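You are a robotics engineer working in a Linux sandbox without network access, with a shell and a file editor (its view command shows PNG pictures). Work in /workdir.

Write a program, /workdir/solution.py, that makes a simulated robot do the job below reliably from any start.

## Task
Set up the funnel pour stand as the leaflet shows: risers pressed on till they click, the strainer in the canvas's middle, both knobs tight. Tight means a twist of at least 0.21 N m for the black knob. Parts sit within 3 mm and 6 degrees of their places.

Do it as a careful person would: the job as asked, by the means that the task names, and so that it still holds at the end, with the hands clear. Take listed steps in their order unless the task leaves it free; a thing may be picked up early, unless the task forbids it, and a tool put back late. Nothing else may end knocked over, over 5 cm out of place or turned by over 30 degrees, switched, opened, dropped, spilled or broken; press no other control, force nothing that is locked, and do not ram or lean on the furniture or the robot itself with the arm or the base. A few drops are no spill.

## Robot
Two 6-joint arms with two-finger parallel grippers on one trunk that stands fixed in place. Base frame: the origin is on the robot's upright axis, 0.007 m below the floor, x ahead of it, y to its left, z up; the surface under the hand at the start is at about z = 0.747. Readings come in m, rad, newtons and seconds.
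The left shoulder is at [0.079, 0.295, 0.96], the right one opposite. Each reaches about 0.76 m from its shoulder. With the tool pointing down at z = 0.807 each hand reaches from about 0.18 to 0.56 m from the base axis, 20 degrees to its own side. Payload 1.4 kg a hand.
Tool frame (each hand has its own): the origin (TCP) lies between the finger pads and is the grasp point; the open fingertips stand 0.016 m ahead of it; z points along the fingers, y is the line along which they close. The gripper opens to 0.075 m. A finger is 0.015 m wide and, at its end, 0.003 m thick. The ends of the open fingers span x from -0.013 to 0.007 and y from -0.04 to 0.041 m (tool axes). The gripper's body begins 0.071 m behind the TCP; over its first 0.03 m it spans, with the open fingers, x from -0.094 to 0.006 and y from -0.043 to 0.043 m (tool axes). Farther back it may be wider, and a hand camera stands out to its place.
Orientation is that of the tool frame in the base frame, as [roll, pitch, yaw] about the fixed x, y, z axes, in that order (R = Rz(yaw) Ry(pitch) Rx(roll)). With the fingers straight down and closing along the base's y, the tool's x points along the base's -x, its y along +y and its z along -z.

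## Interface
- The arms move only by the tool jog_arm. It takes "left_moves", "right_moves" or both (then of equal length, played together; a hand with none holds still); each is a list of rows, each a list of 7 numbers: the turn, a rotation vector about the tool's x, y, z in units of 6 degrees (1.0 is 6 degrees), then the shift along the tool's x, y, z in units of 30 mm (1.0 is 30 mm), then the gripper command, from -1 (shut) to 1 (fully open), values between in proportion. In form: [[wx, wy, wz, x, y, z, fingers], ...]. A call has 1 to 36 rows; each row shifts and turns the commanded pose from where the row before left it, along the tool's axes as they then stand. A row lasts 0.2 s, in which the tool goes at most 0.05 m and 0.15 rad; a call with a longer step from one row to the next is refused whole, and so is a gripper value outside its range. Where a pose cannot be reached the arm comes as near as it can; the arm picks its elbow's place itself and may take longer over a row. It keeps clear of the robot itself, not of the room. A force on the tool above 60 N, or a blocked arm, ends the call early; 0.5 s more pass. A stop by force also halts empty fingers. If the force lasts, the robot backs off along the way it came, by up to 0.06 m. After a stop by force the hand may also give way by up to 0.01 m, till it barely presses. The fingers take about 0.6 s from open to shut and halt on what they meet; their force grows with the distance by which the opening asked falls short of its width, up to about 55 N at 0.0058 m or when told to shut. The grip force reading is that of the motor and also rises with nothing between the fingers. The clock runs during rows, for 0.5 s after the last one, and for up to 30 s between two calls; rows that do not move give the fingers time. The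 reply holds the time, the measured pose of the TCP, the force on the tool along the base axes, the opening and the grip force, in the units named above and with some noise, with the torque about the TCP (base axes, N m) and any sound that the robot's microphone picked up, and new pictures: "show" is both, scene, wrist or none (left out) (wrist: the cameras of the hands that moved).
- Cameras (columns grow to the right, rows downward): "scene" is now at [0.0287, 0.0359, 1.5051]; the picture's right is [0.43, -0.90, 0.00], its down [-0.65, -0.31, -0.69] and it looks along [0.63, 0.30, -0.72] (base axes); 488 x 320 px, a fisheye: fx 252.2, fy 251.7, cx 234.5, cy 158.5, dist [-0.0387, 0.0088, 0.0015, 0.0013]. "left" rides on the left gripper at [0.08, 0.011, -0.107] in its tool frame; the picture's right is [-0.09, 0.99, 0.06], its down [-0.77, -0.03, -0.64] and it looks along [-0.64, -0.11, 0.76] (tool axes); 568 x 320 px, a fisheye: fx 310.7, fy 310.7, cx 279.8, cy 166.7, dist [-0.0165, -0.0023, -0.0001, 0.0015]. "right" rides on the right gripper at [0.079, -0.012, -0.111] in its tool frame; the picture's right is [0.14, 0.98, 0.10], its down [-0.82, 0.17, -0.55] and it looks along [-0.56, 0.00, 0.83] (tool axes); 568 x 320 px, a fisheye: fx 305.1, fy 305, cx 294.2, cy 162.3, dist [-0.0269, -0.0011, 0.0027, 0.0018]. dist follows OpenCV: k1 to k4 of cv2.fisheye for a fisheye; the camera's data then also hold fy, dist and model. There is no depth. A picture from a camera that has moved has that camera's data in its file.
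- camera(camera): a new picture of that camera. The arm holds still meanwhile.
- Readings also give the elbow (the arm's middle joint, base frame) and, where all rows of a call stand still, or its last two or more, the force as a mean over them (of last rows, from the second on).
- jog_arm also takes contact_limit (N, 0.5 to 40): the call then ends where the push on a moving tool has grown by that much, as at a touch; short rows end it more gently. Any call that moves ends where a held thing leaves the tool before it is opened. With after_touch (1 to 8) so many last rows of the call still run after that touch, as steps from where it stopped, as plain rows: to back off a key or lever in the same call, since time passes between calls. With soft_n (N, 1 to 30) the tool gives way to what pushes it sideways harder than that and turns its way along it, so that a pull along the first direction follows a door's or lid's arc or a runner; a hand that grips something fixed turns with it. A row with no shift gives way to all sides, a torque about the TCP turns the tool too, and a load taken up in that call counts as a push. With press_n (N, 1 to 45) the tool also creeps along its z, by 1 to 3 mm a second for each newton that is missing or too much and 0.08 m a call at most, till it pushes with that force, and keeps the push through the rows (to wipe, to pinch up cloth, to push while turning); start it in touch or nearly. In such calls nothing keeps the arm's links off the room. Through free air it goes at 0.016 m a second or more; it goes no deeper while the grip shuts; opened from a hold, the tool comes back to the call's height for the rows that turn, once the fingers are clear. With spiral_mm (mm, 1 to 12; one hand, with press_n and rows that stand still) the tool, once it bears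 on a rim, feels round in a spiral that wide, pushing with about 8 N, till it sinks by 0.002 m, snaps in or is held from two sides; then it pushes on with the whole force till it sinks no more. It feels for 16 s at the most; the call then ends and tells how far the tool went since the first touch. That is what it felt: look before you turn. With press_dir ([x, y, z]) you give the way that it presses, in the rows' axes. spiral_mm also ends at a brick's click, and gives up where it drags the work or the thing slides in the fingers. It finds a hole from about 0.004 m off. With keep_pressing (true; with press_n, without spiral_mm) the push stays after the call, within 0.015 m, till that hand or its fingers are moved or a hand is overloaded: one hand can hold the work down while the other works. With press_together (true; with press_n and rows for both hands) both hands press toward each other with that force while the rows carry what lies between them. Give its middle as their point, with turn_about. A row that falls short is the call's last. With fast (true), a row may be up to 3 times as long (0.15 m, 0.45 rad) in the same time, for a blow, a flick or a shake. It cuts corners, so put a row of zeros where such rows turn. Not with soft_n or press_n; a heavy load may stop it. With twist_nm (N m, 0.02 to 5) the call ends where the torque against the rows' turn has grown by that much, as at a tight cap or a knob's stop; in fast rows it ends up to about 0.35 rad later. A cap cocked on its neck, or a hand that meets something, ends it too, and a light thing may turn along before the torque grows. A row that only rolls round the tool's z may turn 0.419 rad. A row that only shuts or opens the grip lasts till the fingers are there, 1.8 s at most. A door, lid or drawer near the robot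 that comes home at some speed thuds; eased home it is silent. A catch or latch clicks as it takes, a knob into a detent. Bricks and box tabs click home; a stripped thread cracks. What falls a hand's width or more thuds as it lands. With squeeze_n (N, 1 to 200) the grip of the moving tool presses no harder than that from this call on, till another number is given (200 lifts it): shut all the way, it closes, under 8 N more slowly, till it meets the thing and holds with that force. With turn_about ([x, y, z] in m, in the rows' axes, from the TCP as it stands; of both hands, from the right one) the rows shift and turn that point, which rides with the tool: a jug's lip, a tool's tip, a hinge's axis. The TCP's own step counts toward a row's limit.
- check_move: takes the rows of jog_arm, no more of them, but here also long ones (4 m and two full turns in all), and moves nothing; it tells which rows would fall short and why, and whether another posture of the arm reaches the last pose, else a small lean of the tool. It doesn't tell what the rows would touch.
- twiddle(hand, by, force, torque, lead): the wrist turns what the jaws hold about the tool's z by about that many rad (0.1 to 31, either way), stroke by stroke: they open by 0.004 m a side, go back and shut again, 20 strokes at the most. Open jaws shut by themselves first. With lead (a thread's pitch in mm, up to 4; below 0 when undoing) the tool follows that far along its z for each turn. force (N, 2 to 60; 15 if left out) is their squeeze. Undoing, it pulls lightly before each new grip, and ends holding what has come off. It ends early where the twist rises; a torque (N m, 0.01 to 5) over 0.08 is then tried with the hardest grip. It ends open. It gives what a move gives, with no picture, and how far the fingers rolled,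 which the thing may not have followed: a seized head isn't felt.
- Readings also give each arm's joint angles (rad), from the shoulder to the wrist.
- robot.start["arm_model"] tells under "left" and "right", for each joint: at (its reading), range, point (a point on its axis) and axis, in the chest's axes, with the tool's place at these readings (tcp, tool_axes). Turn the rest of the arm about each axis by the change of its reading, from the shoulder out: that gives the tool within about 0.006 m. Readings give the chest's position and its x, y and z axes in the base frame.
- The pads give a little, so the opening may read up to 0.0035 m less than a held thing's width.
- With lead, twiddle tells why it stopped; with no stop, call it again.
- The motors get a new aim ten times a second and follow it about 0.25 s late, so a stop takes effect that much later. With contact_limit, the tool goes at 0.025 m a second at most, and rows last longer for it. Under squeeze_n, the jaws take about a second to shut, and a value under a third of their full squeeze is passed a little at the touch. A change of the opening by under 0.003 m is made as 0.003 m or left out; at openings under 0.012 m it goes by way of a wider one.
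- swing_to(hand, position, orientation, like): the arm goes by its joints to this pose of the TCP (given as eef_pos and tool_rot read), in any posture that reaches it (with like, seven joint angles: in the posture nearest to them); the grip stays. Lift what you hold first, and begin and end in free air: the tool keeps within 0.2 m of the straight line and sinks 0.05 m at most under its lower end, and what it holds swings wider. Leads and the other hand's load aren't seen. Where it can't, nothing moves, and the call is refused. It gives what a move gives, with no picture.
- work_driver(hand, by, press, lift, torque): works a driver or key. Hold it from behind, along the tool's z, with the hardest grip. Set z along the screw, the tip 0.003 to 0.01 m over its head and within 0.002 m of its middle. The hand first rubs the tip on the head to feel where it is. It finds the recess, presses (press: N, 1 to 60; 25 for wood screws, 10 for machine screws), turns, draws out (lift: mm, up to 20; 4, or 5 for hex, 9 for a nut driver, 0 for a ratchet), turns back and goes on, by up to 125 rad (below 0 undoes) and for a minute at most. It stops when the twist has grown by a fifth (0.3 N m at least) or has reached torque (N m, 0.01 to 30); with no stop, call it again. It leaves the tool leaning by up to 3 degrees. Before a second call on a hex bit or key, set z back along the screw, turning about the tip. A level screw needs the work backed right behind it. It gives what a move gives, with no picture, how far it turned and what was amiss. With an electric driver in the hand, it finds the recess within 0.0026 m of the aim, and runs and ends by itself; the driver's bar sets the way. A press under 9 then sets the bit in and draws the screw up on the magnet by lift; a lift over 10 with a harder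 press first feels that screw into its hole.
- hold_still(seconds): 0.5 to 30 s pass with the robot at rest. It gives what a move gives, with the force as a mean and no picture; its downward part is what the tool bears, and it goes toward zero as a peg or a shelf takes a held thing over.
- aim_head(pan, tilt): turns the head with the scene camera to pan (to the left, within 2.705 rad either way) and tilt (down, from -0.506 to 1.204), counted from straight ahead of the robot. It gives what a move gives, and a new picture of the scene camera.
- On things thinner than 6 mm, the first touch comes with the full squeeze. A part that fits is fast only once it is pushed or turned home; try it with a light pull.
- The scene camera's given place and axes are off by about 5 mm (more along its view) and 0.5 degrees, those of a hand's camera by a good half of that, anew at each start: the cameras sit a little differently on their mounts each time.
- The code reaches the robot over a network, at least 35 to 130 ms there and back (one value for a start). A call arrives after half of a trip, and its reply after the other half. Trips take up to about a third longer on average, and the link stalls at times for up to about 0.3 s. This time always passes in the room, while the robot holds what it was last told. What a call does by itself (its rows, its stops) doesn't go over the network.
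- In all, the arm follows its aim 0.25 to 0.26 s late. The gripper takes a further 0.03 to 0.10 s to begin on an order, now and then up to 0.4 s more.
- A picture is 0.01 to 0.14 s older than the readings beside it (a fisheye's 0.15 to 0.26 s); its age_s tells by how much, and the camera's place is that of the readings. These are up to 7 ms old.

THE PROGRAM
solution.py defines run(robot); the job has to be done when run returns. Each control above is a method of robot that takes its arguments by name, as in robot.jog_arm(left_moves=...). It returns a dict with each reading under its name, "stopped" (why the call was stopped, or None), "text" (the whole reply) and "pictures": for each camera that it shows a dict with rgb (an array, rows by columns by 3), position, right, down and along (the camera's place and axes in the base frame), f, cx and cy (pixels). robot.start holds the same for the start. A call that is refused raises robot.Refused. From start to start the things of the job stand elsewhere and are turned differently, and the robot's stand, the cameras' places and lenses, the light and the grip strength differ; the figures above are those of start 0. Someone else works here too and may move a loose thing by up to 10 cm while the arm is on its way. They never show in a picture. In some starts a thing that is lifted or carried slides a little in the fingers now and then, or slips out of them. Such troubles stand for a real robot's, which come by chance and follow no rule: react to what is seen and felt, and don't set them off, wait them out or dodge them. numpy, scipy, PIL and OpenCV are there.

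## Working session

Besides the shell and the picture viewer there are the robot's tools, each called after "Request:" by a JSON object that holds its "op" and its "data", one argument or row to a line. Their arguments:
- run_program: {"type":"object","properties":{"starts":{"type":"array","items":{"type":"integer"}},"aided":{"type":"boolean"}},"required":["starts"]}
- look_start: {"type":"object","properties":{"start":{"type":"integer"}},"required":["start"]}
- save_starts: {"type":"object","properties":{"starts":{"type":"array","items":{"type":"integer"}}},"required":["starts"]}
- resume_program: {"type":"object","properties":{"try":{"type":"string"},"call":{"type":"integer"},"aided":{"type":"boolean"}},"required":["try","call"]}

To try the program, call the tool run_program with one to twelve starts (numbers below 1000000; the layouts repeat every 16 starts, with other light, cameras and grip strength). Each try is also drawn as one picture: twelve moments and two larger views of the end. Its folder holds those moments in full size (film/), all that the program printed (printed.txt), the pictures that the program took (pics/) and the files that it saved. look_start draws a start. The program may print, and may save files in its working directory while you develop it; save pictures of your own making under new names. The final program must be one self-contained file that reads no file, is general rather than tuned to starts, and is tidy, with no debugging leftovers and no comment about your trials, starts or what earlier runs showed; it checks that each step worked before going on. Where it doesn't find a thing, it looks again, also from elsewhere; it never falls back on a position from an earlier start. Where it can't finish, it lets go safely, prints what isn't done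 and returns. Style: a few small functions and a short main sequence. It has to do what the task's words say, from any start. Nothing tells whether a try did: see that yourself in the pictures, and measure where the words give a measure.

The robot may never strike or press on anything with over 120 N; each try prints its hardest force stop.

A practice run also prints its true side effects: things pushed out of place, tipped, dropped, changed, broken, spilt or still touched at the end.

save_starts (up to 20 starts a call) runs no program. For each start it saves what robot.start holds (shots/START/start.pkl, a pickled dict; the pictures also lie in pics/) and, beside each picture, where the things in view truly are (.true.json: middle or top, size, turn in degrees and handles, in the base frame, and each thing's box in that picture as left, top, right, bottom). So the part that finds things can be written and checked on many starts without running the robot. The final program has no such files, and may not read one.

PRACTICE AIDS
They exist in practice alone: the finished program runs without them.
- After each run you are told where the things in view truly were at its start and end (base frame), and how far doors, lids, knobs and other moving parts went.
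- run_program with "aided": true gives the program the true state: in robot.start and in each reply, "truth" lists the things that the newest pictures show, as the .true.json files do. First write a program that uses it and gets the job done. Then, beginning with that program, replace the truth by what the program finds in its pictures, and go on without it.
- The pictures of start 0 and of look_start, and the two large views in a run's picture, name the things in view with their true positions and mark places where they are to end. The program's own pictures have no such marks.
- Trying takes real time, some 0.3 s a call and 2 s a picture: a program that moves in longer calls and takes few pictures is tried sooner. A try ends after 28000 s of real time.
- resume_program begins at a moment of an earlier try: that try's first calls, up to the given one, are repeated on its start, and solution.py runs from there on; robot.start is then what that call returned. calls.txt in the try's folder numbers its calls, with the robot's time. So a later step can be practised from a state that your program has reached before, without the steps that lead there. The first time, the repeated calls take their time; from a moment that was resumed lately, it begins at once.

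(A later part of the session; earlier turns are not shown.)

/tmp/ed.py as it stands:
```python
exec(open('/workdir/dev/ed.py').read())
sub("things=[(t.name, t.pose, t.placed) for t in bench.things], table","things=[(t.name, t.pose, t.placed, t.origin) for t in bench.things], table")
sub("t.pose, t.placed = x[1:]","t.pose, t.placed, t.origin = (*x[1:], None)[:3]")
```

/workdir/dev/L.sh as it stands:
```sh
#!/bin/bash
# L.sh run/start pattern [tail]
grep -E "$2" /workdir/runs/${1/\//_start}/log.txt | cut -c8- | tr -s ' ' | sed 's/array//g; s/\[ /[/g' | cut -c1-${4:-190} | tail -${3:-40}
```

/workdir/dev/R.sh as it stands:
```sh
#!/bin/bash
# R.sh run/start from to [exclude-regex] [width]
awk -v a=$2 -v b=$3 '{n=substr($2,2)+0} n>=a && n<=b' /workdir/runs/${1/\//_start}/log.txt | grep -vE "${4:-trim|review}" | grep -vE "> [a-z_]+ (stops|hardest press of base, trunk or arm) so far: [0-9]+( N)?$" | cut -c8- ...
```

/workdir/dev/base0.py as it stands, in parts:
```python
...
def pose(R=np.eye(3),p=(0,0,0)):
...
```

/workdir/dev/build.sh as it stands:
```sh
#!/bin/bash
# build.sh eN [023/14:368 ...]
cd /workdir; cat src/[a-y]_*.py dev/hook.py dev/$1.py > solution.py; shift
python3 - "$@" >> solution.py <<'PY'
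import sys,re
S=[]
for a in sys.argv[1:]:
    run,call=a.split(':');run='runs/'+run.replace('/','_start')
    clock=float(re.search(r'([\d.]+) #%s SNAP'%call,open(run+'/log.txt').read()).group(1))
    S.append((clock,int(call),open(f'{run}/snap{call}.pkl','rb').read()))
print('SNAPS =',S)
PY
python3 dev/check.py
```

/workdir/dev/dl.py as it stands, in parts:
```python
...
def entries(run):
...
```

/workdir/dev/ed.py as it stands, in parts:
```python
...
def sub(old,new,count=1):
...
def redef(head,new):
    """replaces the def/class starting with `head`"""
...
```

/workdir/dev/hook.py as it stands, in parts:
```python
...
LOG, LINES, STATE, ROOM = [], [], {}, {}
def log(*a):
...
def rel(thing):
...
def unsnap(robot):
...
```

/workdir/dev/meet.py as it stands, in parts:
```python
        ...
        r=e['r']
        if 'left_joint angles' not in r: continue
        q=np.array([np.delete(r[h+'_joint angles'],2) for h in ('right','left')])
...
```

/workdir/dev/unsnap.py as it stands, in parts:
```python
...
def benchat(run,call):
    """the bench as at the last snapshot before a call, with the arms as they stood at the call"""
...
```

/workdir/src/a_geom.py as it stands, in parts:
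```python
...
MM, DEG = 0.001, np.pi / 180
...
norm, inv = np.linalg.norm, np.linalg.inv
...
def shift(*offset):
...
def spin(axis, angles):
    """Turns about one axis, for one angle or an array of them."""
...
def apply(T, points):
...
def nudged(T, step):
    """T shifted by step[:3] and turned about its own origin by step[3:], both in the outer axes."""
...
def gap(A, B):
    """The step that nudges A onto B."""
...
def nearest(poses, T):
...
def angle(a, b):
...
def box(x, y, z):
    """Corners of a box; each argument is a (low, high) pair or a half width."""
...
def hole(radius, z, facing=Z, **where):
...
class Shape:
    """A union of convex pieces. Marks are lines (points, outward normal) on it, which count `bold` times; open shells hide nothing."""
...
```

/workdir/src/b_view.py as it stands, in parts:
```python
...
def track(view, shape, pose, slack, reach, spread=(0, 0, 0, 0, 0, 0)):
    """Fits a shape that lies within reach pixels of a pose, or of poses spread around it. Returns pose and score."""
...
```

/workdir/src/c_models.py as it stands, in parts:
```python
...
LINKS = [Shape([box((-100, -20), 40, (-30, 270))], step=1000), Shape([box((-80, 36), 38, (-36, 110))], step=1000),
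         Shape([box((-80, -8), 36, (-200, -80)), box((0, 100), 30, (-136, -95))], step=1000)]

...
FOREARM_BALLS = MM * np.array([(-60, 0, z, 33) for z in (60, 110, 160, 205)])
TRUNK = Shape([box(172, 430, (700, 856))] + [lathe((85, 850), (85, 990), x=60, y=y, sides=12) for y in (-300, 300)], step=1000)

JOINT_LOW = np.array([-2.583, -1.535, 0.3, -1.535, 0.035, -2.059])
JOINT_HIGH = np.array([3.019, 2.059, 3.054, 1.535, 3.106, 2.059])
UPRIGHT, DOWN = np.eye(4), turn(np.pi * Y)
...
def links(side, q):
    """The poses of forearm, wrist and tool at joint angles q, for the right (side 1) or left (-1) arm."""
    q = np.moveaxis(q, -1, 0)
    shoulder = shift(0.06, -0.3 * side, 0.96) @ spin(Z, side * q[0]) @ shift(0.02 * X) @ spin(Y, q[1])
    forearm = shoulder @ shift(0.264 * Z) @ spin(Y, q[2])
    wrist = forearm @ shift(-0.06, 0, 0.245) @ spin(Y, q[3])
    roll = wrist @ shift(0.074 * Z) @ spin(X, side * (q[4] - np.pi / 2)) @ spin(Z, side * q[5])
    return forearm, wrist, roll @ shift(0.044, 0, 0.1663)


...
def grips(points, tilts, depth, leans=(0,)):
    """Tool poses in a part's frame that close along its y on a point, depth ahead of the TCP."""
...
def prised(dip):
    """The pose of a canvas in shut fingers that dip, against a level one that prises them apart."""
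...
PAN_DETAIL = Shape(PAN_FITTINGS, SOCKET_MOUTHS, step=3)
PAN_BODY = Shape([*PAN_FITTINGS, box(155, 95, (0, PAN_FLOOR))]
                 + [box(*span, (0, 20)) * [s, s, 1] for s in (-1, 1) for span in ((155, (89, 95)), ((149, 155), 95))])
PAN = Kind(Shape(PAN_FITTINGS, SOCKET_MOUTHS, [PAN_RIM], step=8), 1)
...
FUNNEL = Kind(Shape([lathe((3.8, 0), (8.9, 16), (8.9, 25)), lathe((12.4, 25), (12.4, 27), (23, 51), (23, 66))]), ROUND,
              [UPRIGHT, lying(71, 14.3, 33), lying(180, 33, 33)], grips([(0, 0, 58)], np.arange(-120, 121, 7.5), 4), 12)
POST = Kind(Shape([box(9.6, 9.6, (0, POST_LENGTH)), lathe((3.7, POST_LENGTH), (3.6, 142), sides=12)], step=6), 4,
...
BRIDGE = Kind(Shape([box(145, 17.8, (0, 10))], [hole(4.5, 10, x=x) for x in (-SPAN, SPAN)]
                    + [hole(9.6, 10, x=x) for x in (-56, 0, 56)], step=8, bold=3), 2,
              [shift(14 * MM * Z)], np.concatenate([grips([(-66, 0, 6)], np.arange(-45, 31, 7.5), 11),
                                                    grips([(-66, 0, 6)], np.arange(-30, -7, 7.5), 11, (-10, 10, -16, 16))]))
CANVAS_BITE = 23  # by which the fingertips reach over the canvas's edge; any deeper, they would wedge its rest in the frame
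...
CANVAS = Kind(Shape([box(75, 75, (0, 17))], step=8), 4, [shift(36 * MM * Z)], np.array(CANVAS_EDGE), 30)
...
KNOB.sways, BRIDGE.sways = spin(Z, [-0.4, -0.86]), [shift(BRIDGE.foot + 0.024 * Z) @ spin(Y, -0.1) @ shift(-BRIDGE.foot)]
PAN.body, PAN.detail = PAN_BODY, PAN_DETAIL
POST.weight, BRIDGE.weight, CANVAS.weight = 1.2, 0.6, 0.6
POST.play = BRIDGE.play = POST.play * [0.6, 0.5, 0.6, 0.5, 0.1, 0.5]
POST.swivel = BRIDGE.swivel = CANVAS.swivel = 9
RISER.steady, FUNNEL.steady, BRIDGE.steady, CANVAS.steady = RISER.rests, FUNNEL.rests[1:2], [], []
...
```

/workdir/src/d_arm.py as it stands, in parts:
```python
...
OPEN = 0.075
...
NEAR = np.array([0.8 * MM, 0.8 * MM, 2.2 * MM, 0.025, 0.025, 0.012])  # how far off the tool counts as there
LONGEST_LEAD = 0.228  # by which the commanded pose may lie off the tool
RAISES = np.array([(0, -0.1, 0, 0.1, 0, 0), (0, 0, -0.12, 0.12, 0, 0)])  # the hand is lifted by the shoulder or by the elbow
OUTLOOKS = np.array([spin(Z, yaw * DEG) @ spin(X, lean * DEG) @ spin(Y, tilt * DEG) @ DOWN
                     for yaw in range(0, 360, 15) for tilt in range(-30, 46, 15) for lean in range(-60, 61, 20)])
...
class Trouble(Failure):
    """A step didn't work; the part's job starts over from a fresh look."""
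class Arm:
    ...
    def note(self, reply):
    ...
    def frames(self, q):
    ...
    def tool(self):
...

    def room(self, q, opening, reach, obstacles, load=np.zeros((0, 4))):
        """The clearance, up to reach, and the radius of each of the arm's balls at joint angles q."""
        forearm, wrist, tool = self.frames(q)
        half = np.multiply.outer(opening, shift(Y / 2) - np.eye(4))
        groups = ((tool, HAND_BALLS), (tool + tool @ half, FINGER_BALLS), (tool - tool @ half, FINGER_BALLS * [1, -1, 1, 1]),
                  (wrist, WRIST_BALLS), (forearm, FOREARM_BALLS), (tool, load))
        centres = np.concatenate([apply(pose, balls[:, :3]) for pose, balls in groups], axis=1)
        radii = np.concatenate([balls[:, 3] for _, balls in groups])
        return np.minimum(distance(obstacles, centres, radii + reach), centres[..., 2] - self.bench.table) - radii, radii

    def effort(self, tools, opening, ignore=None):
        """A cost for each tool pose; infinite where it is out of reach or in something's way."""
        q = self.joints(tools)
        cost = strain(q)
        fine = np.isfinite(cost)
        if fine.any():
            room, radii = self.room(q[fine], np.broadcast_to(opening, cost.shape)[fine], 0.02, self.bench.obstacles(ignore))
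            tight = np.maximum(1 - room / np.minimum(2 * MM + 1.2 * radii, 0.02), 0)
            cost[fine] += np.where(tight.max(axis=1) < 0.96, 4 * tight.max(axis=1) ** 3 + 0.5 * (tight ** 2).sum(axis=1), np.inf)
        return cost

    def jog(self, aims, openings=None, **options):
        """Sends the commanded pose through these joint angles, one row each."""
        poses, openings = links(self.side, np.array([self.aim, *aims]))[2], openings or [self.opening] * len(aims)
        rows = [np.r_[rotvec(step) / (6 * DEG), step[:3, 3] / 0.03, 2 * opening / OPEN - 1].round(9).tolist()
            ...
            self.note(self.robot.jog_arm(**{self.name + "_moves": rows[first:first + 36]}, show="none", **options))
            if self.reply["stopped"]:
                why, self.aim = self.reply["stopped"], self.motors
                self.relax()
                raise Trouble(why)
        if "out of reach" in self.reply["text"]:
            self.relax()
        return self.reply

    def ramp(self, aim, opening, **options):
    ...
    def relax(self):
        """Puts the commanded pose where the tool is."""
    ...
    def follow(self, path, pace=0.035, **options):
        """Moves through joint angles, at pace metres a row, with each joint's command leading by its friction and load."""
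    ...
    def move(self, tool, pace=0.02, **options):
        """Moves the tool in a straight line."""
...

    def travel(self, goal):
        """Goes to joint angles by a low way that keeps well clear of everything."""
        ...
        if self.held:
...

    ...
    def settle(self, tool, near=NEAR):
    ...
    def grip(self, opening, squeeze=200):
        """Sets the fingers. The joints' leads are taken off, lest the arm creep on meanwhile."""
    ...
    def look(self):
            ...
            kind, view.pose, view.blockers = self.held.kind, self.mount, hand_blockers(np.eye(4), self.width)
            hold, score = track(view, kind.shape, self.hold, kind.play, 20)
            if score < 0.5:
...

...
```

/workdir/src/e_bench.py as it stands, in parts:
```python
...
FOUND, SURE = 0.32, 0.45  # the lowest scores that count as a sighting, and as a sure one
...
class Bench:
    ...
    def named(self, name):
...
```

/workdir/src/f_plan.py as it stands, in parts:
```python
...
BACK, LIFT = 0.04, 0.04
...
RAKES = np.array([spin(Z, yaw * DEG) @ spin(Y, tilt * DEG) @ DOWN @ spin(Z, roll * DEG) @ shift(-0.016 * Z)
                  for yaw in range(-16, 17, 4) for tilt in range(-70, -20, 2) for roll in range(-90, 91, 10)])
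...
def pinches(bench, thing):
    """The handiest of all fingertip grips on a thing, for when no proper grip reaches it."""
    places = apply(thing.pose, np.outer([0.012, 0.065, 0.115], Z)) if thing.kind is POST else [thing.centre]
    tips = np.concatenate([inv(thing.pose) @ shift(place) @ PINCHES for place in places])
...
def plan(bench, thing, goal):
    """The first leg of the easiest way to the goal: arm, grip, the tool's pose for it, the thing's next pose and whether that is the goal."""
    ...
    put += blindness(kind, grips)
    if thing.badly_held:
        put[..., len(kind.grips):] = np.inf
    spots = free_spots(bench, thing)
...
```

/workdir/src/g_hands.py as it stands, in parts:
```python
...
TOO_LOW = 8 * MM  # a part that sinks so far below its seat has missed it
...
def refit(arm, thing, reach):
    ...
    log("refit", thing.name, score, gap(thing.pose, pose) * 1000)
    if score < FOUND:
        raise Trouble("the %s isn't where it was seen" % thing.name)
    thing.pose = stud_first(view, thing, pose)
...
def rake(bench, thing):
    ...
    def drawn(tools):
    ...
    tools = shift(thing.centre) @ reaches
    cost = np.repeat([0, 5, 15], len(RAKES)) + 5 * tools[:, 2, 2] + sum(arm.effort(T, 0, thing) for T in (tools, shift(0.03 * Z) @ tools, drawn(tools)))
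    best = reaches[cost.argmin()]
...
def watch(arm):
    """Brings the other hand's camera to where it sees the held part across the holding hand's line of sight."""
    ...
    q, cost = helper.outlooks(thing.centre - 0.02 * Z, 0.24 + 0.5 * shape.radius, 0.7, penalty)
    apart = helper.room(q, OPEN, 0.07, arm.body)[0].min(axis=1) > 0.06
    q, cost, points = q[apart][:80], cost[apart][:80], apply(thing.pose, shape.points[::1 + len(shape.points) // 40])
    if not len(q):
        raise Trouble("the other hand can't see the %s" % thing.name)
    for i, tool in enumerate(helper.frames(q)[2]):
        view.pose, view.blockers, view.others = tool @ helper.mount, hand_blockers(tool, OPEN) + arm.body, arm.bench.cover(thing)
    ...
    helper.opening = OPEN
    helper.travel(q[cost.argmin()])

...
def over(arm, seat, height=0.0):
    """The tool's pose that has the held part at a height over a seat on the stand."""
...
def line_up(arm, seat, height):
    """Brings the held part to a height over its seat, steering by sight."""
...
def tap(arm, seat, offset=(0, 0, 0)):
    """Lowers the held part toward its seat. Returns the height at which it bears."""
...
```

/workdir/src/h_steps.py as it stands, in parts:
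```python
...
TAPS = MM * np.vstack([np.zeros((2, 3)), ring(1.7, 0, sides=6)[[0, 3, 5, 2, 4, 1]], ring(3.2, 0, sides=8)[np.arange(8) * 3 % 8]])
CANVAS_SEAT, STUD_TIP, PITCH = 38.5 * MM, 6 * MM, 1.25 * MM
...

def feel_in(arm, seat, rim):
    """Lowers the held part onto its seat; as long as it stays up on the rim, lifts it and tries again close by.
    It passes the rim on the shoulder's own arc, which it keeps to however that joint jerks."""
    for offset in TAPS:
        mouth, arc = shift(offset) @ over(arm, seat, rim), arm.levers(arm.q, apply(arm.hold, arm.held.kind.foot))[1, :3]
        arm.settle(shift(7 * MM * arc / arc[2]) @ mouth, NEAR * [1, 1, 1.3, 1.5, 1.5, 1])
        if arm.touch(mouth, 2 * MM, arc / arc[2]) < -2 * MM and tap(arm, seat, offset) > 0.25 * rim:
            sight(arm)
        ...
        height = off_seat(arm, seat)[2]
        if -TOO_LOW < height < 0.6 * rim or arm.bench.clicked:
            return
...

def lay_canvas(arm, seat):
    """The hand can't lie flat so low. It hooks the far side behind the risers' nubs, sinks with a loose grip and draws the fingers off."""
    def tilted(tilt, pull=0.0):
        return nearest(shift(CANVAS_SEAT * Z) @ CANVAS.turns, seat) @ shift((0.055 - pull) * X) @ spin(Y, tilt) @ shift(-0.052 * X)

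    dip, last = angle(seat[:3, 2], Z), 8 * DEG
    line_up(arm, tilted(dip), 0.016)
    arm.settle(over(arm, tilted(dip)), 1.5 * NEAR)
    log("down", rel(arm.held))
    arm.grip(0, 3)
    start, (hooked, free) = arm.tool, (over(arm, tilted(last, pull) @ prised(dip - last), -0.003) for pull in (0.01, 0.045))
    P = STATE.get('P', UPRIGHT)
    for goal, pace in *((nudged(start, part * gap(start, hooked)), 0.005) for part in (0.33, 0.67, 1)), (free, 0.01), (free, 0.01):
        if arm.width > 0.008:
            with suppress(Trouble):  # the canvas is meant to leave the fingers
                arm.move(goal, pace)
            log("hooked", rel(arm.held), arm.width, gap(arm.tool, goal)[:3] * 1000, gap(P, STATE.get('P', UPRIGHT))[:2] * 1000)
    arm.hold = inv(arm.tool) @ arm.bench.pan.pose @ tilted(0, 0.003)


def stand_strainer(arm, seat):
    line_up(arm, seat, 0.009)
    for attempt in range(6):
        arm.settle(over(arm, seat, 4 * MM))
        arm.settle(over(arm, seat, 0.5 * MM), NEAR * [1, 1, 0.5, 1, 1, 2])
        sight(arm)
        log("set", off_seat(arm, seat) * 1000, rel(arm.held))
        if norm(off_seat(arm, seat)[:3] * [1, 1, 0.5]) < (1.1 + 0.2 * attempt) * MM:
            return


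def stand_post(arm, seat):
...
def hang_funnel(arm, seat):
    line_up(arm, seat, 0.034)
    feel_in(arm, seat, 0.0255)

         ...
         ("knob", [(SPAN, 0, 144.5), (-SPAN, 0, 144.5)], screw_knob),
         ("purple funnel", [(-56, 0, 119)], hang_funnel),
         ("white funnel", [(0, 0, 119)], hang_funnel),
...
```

```bash
cd /workdir && cat > /tmp/e1.py <<'E'
exec(open('/workdir/dev/ed.py').read())
# upper arm
sub("""box((0, 100), 30, (-136, -95))], step=1000)]""", """box((0, 100), 30, (-136, -95))], step=1000), Shape([box(36, 40, (0, 300))], step=1000)]""")
sub("""TRUNK = Shape(""", """UPPER_ARM_BALLS = MM * np.array([(0, 0, z, 38) for z in (155, 210, 264)])
TRUNK = Shape(""")
sub('"""The poses of forearm, wrist and tool at joint angles q', '"""The poses of forearm, wrist, tool and upper arm at joint angles q')
sub("return forearm, wrist, roll @ shift(0.044, 0, 0.1663)", "return forearm, wrist, roll @ shift(0.044, 0, 0.1663), shoulder")
sub("        forearm, wrist, tool = self.frames(q)\n", "        forearm, wrist, tool, upper_arm = self.frames(q)\n")
sub("(forearm, FOREARM_BALLS), (tool, load))", "(forearm, FOREARM_BALLS), (upper_arm, UPPER_ARM_BALLS), (tool, load))")
sub("""RAISES = np.array([(0, -0.1, 0, 0.1, 0, 0), (0, 0, -0.12, 0.12, 0, 0)])  # the hand is lifted by the shoulder or by the elbow
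""", """# The hand is lifted by the shoulder, by the elbow, or by both while it swings off to its own side.
RAISES = np.array([(0, -0.1, 0, 0.1, 0, 0), (0, 0, -0.12, 0.12, 0, 0), (-0.09, -0.04, -0.03, 0.07, 0, 0)])
""")
sub("""            if self.reply["stopped"]:
                why, self.aim = self.reply["stopped"], self.motors
                self.relax()
                raise Trouble(why)
        if "out of reach" in self.reply["text"]:
            self.relax()
""", """            if self.reply["stopped"]:
                why, self.aim = self.reply["stopped"], self.motors
                self.relax()
                raise Trouble(why)
            if "out of reach" in self.reply["text"]:
                self.relax()
                break
""")
redef("    def travel(", '''
    def way_to(self, goal, shyness):
        """A low way to joint angles that keeps well clear of everything; shyness weighs the distance from the other arm."""
        load, obstacles, other = np.zeros((0, 4)), self.bench.obstacles(self.held), self.other.body
        if self.held:
            points = self.held.kind.shape.points
            load = np.insert(apply(self.hold, points[::1 + len(points) // 60]), 3, 2 * MM, axis=1)
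        least, best = np.inf, None
        for (up, down), rise in itertools.product(sorted(itertools.product((0, 1, 2, 3, 5, 7), repeat=2), key=sum), RAISES):
            if 0.02 * (up + down) < least:
                vias = [(q + k * rise).clip(JOINT_LOW + 0.04, JOINT_HIGH - 0.04) for q, k in ((self.q, up), (goal, down)) if k]
                path = [self.q, *vias, goal]
                q = np.vstack([np.linspace(a, b, 2 + int(abs(b - a).max() / 0.03))[1:] for a, b in zip(path, path[1:])])
                room, apart = (self.room(q, max(self.width, self.opening), *among, load)[0].min(axis=1)[:-1]
                               for among in ((0.05, obstacles, self.bench.table), (0.09, other, 0)))
                cost = 0.02 * (up + down) + (np.exp(-np.minimum(room, apart) / 0.007) + shyness * (1 - apart / 0.09) ** 3).sum()
                if cost < least and len(room): ROOM[0] = (up, down, rise[:2], '%.3f %d/%d apart %.3f' % (room.min(), room.argmin(), len(room), apart.min()))
                least, best = min((least, best), (cost, path[1:]), key=lambda way: way[0])
        if least > 1.5: log("TIGHT", least, ROOM[0])
        return best

    def travel(self, goal):
        """Goes to joint angles; where the other arm bars the way, gives it a wider berth."""
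        self.bench.latest = self
        for shyness in 0.1, 2, 30:
            self.follow(self.way_to(goal, shyness))
            self.relax()
            if abs(self.q - goal).max() < 0.15:
                return
''')
sub("def room(self, q, opening, reach, obstacles, load=np.zeros((0, 4))):", "def room(self, q, opening, reach, obstacles, floor, load=np.zeros((0, 4))):")
sub("centres[..., 2] - self.bench.table) - radii, radii", "centres[..., 2] - floor) - radii, radii")
sub("0.02, self.bench.obstacles(ignore))", "0.02, self.bench.obstacles(ignore), self.bench.table)")
sub("""    apart = helper.room(q, OPEN, 0.07, arm.body)[0].min(axis=1) > 0.06
    q, cost, points = q[apart][:80], cost[apart][:80], apply(thing.pose, shape.points[::1 + len(shape.points) // 40])
    if not len(q):
        raise Trouble("the other hand can't see the %s" % thing.name)
""", """    apart = helper.room(q, OPEN, 0.1, arm.body, 0)[0].min(axis=1) > 0.06 + 0.015 * (arm.bench.setbacks % 2)
    q, cost = np.vstack([q[apart][:80], helper.parked]), np.r_[cost[apart][:80], 100]
    points = apply(thing.pose, shape.points[::1 + len(shape.points) // 40])
""")
# funnel
sub("np.arange(-120, 121, 7.5), 4), 12)", "np.arange(-120, 121, 7.5), 4), 30)")
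sub("PAN.body, PAN.detail = PAN_BODY, PAN_DETAIL\n", """PAN.body, PAN.detail, FUNNEL.detail = PAN_BODY, PAN_DETAIL, Shape(FUNNEL.shape.pieces, [hole(21.5, 66)])
""")
sub("POST.swivel = BRIDGE.swivel = CANVAS.swivel = 9", "FUNNEL.play = FUNNEL.play * [1, 1.5, 1, 3, 1.5, 3]\nPOST.swivel = BRIDGE.swivel = CANVAS.swivel = FUNNEL.swivel = 9")
sub("track(view, kind.shape, self.hold, kind.play, 20", "track(view, kind.detail, self.hold, kind.play, 20", 2)
sub("def feel_in(arm, seat, rim):", "def feel_in(arm, seat, rim, taps=TAPS):")
sub("    for offset in TAPS:\n        mouth", "    for offset in taps:\n        mouth")
sub("and tap(arm, seat, offset) > 0.25 * rim:", "and (tap(arm, seat, offset) > 0.25 * rim or arm.held.kind is FUNNEL):")
sub("if -TOO_LOW < height < 0.6 * rim or", "if -TOO_LOW < height < min(0.6 * rim, 0.01) or")
sub("""    line_up(arm, seat, 0.034)
    feel_in(arm, seat, 0.0255)""", """    line_up(arm, seat, 0.044)
    feel_in(arm, seat, 0.0285, 2.5 * TAPS)""")
sub(", 0, 119)]", ", 0, 116)]", 3)
sub("for T in (tools, shift(0.03 * Z) @ tools, drawn(tools)))", "for T in stops)")
sub("    cost = np.repeat([0, 5, 15], len(RAKES))", "    stops = tools, shift(0.03 * Z) @ tools, drawn(tools), shift(LIFT * Z) @ drawn(tools)\n    cost = np.repeat([0, 5, 15], len(RAKES))")
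# canvas
redef("def lay_canvas(", '''
def lay_canvas(arm, seat):
    """The hand can't lie flat so low. It hooks the far side behind the risers' nubs, sinks with a loose grip and draws the fingers off."""
    def tilted(tilt, pull=0.0):
        return nearest(shift(CANVAS_SEAT * Z) @ CANVAS.turns, seat) @ shift((0.055 - pull) * X) @ spin(Y, tilt) @ shift(-0.052 * X)

    def ease(goal, pace):
        if arm.width > 0.008:
            with suppress(Trouble):  # the canvas is meant to leave the fingers
                arm.move(goal, pace)
            log("hooked", rel(arm.held), arm.width, gap(arm.tool, goal)[:3] * 1000, gap(P, STATE.get('P', UPRIGHT))[:2] * 1000)

    dip, last = angle(seat[:3, 2], Z), 8 * DEG
    line_up(arm, tilted(dip), 0.016)
    arm.settle(over(arm, tilted(dip)), 1.5 * NEAR)
    log("down", rel(arm.held))
    arm.grip(0, 3)
    start, (hooked, free) = arm.tool, (over(arm, tilted(last, pull) @ prised(dip - last), -0.003) for pull in (0.01, 0.045))
    P = STATE.get('P', UPRIGHT)
    for part in 0.33, 0.67, 1:
        ease(nudged(start, part * gap(start, hooked)), 0.005)
    for _ in range(4):
        if arm.tool[2, 3] > hooked[2, 3] + 6 * MM:
            ease(shift(gap(hooked, arm.tool)[:3] * [0.7, 0.7, 0]) @ hooked, 0.005)
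    for _ in range(2):
        ease(free, 0.01)
    if arm.width > 0.008:
        arm.grip(0, CANVAS.squeeze)
        raise Trouble("the canvas doesn't leave the fingers")
    arm.hold = inv(arm.tool) @ arm.bench.pan.pose @ tilted(0, 0.003)
''')
# bridge on the table
sub("[shift(14 * MM * Z)], np.concatenate([grips([(-66, 0, 6)], np.arange(-45, 31, 7.5), 11),\n                                                    grips", "[shift(14 * MM * Z), UPRIGHT], np.concatenate([grips([(-66, 0, 6)], np.arange(-45, 31, 7.5), 11),\n                                                             grips")
sub("""    places = apply(thing.pose, np.outer([0.012""", """    if thing.kind is BRIDGE:
        return shift(3.5 * MM * Z) @ BRIDGE.grips
    places = apply(thing.pose, np.outer([0.012""")
sub("    if thing.badly_held:\n", "    if thing.badly_held and len(kind.steady):\n")
sub("""    if score < FOUND:
        raise Trouble("the %s isn't where""", """    if score < FOUND - 0.025 * min(arm.bench.setbacks + (reach < 20), 3):
        raise Trouble("the %s isn't where""")
E
python3 /tmp/e1.py && dev/build.sh full; grep -n "\.room(" src/*.py dev/sim*.py | cut -c1-150; dev/R.sh 056/1 536 552 "trim|review|cross|anchor" 170 | head; dev/R.sh 056/11 925 943 "trim|review|cross|anchor" 170 | head -12; dev/L.sh 056/26 "locate bridge|plan bridge" 6; cat dev/sim1.py | head -50
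```

```text
src/d_arm.py:100:            room, radii = self.room(q[fine], np.broadcast_to(opening, cost.shape)[fine], 0.02, self.bench.obstacles(ignore))
src/d_arm.py:173:                room = self.room(q, max(self.width, self.opening), 0.05, obstacles, load)[0].min(axis=1)
src/g_hands.py:120:    apart = helper.room(q, OPEN, 0.07, arm.body)[0].min(axis=1) > 0.06
#536 check canvas 0.182 0.441 22.776 [-4.3 -7.1 1. 53.3 6.1 125.1] TRUE [7.3 -6.8 42.5] tilt 6 yaw 9 ERR [-19.4 10.6 -4.2]
#536 plan canvas take [13.3 12.1] put [28. 27.8] total 40.868 spot 0 arm 1 grip 13 13.068 [0.9 -0. -0.5] [0.9 -0.2 -0.5] [0.4 -0. 0.8]
#539 refit canvas 0.603 [4.9 0.5 6. 19.4 -13.5 13. ]
#542 refit canvas 0.614 [-3.4 -0.9 0. 4. 2. 1.8]
#546 at grasp [0.5 -0. 0. 3.2 9.1 4.5]
#547 gripped 0.017 0.025
#549 plan canvas take [inf 0.] put [28. 27.8] total 27.805 spot 0 arm 1 grip 30 0.000 [0.7 -0. -0.7] [0.9 -0.2 -0.5] [0.4 -0. 0.8]
#549 SNAP holding canvas
#549 TIGHT 1.817 (0, 3, np.float64(-0.0024675454427119346), np.int64(0), 21)
#551 watch 64 1 2.008 2.132 -0.521
#928 refit post 0.496 [0.1 -2. -5.2 3.6 -0.4 -10.4]
#931 refit post 0.456 [-0.3 -0. 0.2 -2.1 0.4 3. ]
#937 table -0.771 -0.525
#937 at grasp [-1.3 0.6 -1.2 4.9 20.7 -3.8]
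#938 gripped 0.019 0.019
#940 hold 0.453 [0.3 0. -0. -0.4 -1.3 -1.7]
#940 plan post take [inf 0.] put [10.8 0. ] total 1.102 spot 0 arm 1 grip 171 0.000 [0.2 0.4 -0.9] [0.1 -0.9 -0.4] [0.4 0.2 0.9]
#940 SNAP holding post
#940 TIGHT 3.002 (5, 2, np.float64(-0.0015500125043754458), np.int64(0), 73)
#942 watch 80 0 1.418 1.418 -0.436
#920 locate bridge 0.630 (([-0.1, -0.2, -0. ]), ([0., -0., 1.]))
#920 plan bridge take [1.4 3.9] put [5.8 1.8] total inf spot 0 arm 0 grip 0 inf [-0. 0.7 -0.7] [0.2 -0.7 -0.7] [0.5 0.1 0.9]
#928 locate bridge 0.638 (([-0.1, -0.2, -0.2]), ([0., -0., 1.]))
#928 plan bridge take [3.3 5.3] put [5.8 1.8] total inf spot 0 arm 0 grip 0 inf [-0. 0.7 -0.7] [0.2 -0.7 -0.7] [0.5 0.1 0.9]
#936 locate bridge 0.639 (([-0.3, -0.5, 0. ]), ([0., -0., 1.]))
#936 plan bridge take [1.8 3.4] put [5.8 1.8] total inf spot 0 arm 0 grip 0 inf [-0. 0.7 -0.7] [0.2 -0.7 -0.7] [0.5 0.1 0.9]
exec(open('/workdir/dev/sim.py').read().replace("        for k in range(6):","        for k in range(6*(name==os.environ['ONLY'])):").replace("o+=' '+name[:2]+':'","o+=' '*(name==os.environ['ONLY'])"))Traceback (most recent call last):
  File "/tmp/e1.py", line 28, in <module>
    redef("    def travel(", '''
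    ~~~~~^^^^^^^^^^^^^^^^^^^^^^^
        def way_to(self, goal, shyness):
        ^^^^^^^^^^^^^^^^^^^^^^^^^^^^^^^^
    ...<26 lines>...
                    return
                    ^^^^^^
    ''')
    ^^^^
  File "<string>", line 8, in redef
AssertionError: ('    def travel(', ['/workdir/src/b_view.py', '/workdir/src/d_arm.py'])
```

```bash
cd /workdir && cp /tmp/src_bak6/*.py src/ && python3 - <<'E'
s=open('/tmp/e1.py').read()
s=s.replace('redef("    def travel(",','redef("    def travel(self, goal",')
a=s.index('sub("""    places = apply(thing.pose, np.outer([0.012');b=s.index('sub("    if thing.badly_held:\\n"')
s=s[:a]+'''sub("    grips = np.array([*kind.grips, *extra])\\n", """    off_trestle = kind is BRIDGE and thing.pose[2, 3] < bench.table + 7 * MM
    grips = np.array([*(shift(3.5 * MM * off_trestle * Z) @ kind.grips), *extra])
""")
'''+s[b:]
open('/tmp/e1.py','w').write(s)
E
python3 /tmp/e1.py && dev/build.sh full; cat dev/sim.py | head -60; cat > /tmp/t1.py <<'E'
exec(open('/workdir/dev/unsnap.py').read())
import time
def log(*a): print(*a)
b=benchat('056/26',918)
for a in b.arms: a.held=None;a.q=a.parked
t,=b.named('bridge');t.pose=shift(.38,-.2,b.table)@spin(Z,1.0)
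V=[e for e in entries('056_start26') if e['i']==920][0]
t.pose=dict(V['after'])['bridge'];print(t.pose[:3,3],b.table)
t.pose[2,3]=b.table
t.badly_held=False
plan(b,t,b.pan.pose@shift(.1345*Z))
# watch in 16
for run,call in ('056/16',1163),('056/22',1322),('056/2',1838),('056/28',1705),('056/13',561):
    b=benchat(run,call)
    for e in entries(run.replace('/','_start')):
        if e['i']>call+1: break
        if 'left_joint angles' in e['r']:
            for a in b.arms: a.note(e['r'])
    arm=b.holder
    def trav(goal,h=arm.other):
        t0=time.time();w=h.way_to(goal,.1);print('  way',ROOM[0],'%.1fs'%(time.time()-t0));h.q=goal;w=h.way_to(h.parked,.1);print('  back',ROOM[0])
    arm.other.travel=trav
    watch(arm)
E
python3 /tmp/t1.py
```

```text
ok 1.2s
exec(open('/workdir/dev/simbase.py').read())
for s in map(int,sys.argv[1:]):
    b=mkbench(s);o=f'{s}:';t0=time.time()
    for name,seat in seats(b):
        c=[t for t in b.named(name) if not t.placed]
        th=min(c, key=lambda t: awkwardness(b,t));kind=th.kind
        goal=b.pan.pose@seat;o+=' '+name[:2]+':'
        for k in range(6):
            th.badly_held=awkwardness(b,th)>20;o+='P'*int(th.badly_held)
            try: arm,grip,grasp,nxt,last=plan(b,th,goal)
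            except Trouble:
                o+=f'FAIL{th.centre[:2]}';break
            o+=arm.name[0].upper()+('%.0f'%LAST[7]);th.pose=nxt
            if not last and kind is RISER and nxt[2,2]>.8: th.pose=shift(*nxt[:2,3],b.table)
            if last:o+='/%d'%(np.arccos(-LAST[16][2])/DEG+.5);break
        th.pose=goal;th.placed=True
    print(o,'%.0fs'%(time.time()-t0),flush=True)
[0.41 0.04 0.75] 0.7447357359625756
plan bridge take [0.02 0.51] put [6.84 2.03] total 3.9729497932807245 spot 0 arm 1 grip 2 1.2867999593709738 [ 0.01 -0.49 -0.87] [ 0.11 -0.49 -0.86] [0.53 0.12 0.89]
watch 50 5 10.507376987713863 10.858025435708717 0.3971720347177808
  way (0, 0, array([ 0. , -0.1]), '0.050 0/61 apart 0.075') 0.0s
  back (0, 0, array([ 0. , -0.1]), '0.050 0/61 apart 0.075')
watch 51 2 9.770563001553827 10.737357994177954 0.42142463536483676
  way (0, 0, array([ 0. , -0.1]), '0.045 59/60 apart 0.086') 0.0s
  back (0, 0, array([ 0. , -0.1]), '0.045 0/60 apart 0.086')
watch 3 0 10.441338285173016 10.441338285173016 0.7380891659542296
  way (0, 0, array([ 0. , -0.1]), '0.050 0/63 apart 0.075') 0.0s
  back (0, 0, array([ 0. , -0.1]), '0.050 0/63 apart 0.075')
watch 4 0 9.73999969969268 9.73999969969268 0.764939655379826
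  way (0, 0, array([ 0. , -0.1]), '0.050 0/63 apart 0.073') 0.0s
  back (0, 0, array([ 0. , -0.1]), '0.050 0/63 apart 0.073')
watch 18 9 7.024227219972097 8.946041556193693 -0.11240160416334476
TIGHT 1.9261646544802977 (7, 7, array([-0.09, -0.04]), '0.019 127/133 apart 0.033')
  way (7, 7, array([-0.09, -0.04]), '0.019 127/133 apart 0.033') 0.3s
TIGHT 1.9186966919943778 (7, 7, array([-0.09, -0.04]), '0.019 5/133 apart 0.033')
  back (7, 7, array([-0.09, -0.04]), '0.019 5/133 apart 0.033')
```

```bash
cd /workdir && cat > /tmp/e2.py <<'E'
exec(open('/workdir/dev/ed.py').read())
sub('''    def way_to(self, goal, shyness):
        """A low way to joint angles that keeps well clear of everything; shyness weighs the distance from the other arm."""''','''    def way_to(self, goal, shyness=0.1):
        """The cost and the stops of a low way to joint angles that keeps well clear of everything; shyness is of the other arm."""''')
sub('''        if least > 1.5: log("TIGHT", least, ROOM[0])
        return best
''','''        ROOM[1] = least
        return least, best
''')
sub('''            self.follow(self.way_to(goal, shyness))
''','''            self.follow(self.way_to(goal, shyness)[1])
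            if ROOM[1] > 1.5: log("TIGHT", ROOM[1], ROOM[0])
''')
sub('''    helper.travel(q[cost.argmin()])''','''    helper.travel(q[min(np.argsort(cost)[:8], key=lambda i: cost[i] + 3 * helper.way_to(q[i])[0])])''')
E
python3 /tmp/e2.py && dev/build.sh full; sed -i 's/^plan(b,t.*//' /tmp/t1.py; python3 /tmp/t1.py | tail -3; cat dev/par.sh; time dev/par.sh sim 2 6 7 12 3 11
```

```text
ok 1.3s
watch 18 9 7.024227219972097 8.946041556193693 -0.11240160416334476
  way (0, 0, array([ 0. , -0.1]), '0.027 28/29 apart 0.090') 0.0s
  back (0, 0, array([ 0. , -0.1]), '0.027 0/30 apart 0.090')
#!/bin/bash
cd /workdir; export OMP_NUM_THREADS=1; f=$1; shift; echo $@ | xargs -n $(( ($# + 1) / 2 )) -P 2 python3 dev/$f.py 2>&1
12: ri:R15R7/23 ri:R24R11/30 ri:R8R0/0 ri:R28R10R2/8 ca:L40/61 st:PR13R1/30 po:R3/50 po:L6/70 br:R2/25 kn:R1/23 kn:R12/45 pu:R3/45 wh:R3/37 te:R2/30 16s
2: ri:R27L17/38 ri:R29R21/38 ri:R10L2/8 ri:PR23R15L7/23 ca:L40/61 st:R8/38 po:L21L15/50 po:L8R2/70 br:L5/34 kn:R9L3/30 kn:R8/38 pu:R9/52 wh:R19/53 te:L9/45 28s
3: ri:R9L0/0 ri:R9R0/0 ri:R14R8R1/8 ri:R17R8R0/0 ca:R42/56 st:R0/15 po:L15R9R3/55 po:L3/55 br:L1/15 kn:R2/0 kn:R7L0/8 pu:R3/45 wh:L4/37 te:R0/23 32s
6: ri:R14R8L0/0 ri:L12L0/0 ri:R8L0/0 ri:R19L8L0/0 ca:L43/55 st:L0/0 po:L21L15/50 po:L8L2/55 br:L3/30 kn:L3/30 kn:R7L0/0 pu:L2/37 wh:L0/15 te:L0/15 41s
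11: ri:R14R8L0/0 ri:R8L0/0 ri:R14R8R0/0 ri:R10L0/0 ca:L42/56 st:R2/30 po:L18R10R4/45 po:L2/65 br:R2/23 kn:R0/8 kn:L0/8 pu:R6/38 wh:R2/30 te:R1/23 33s
7: ri:R20R10/30 ri:R20R12/30 ri:R8R0/0 ri:PR15R9R1/8 ca:L40/60 st:R1/30 po:R23R15/50 po:L14R8/55 br:R3/22 kn:R3/30 kn:PFAIL[ 0.76 -0.43] pu:R5/38 wh:R9R2/37 te:R2/45 20s
real	1m30.722s
user	2m52.303s
sys	0m0.312s
```

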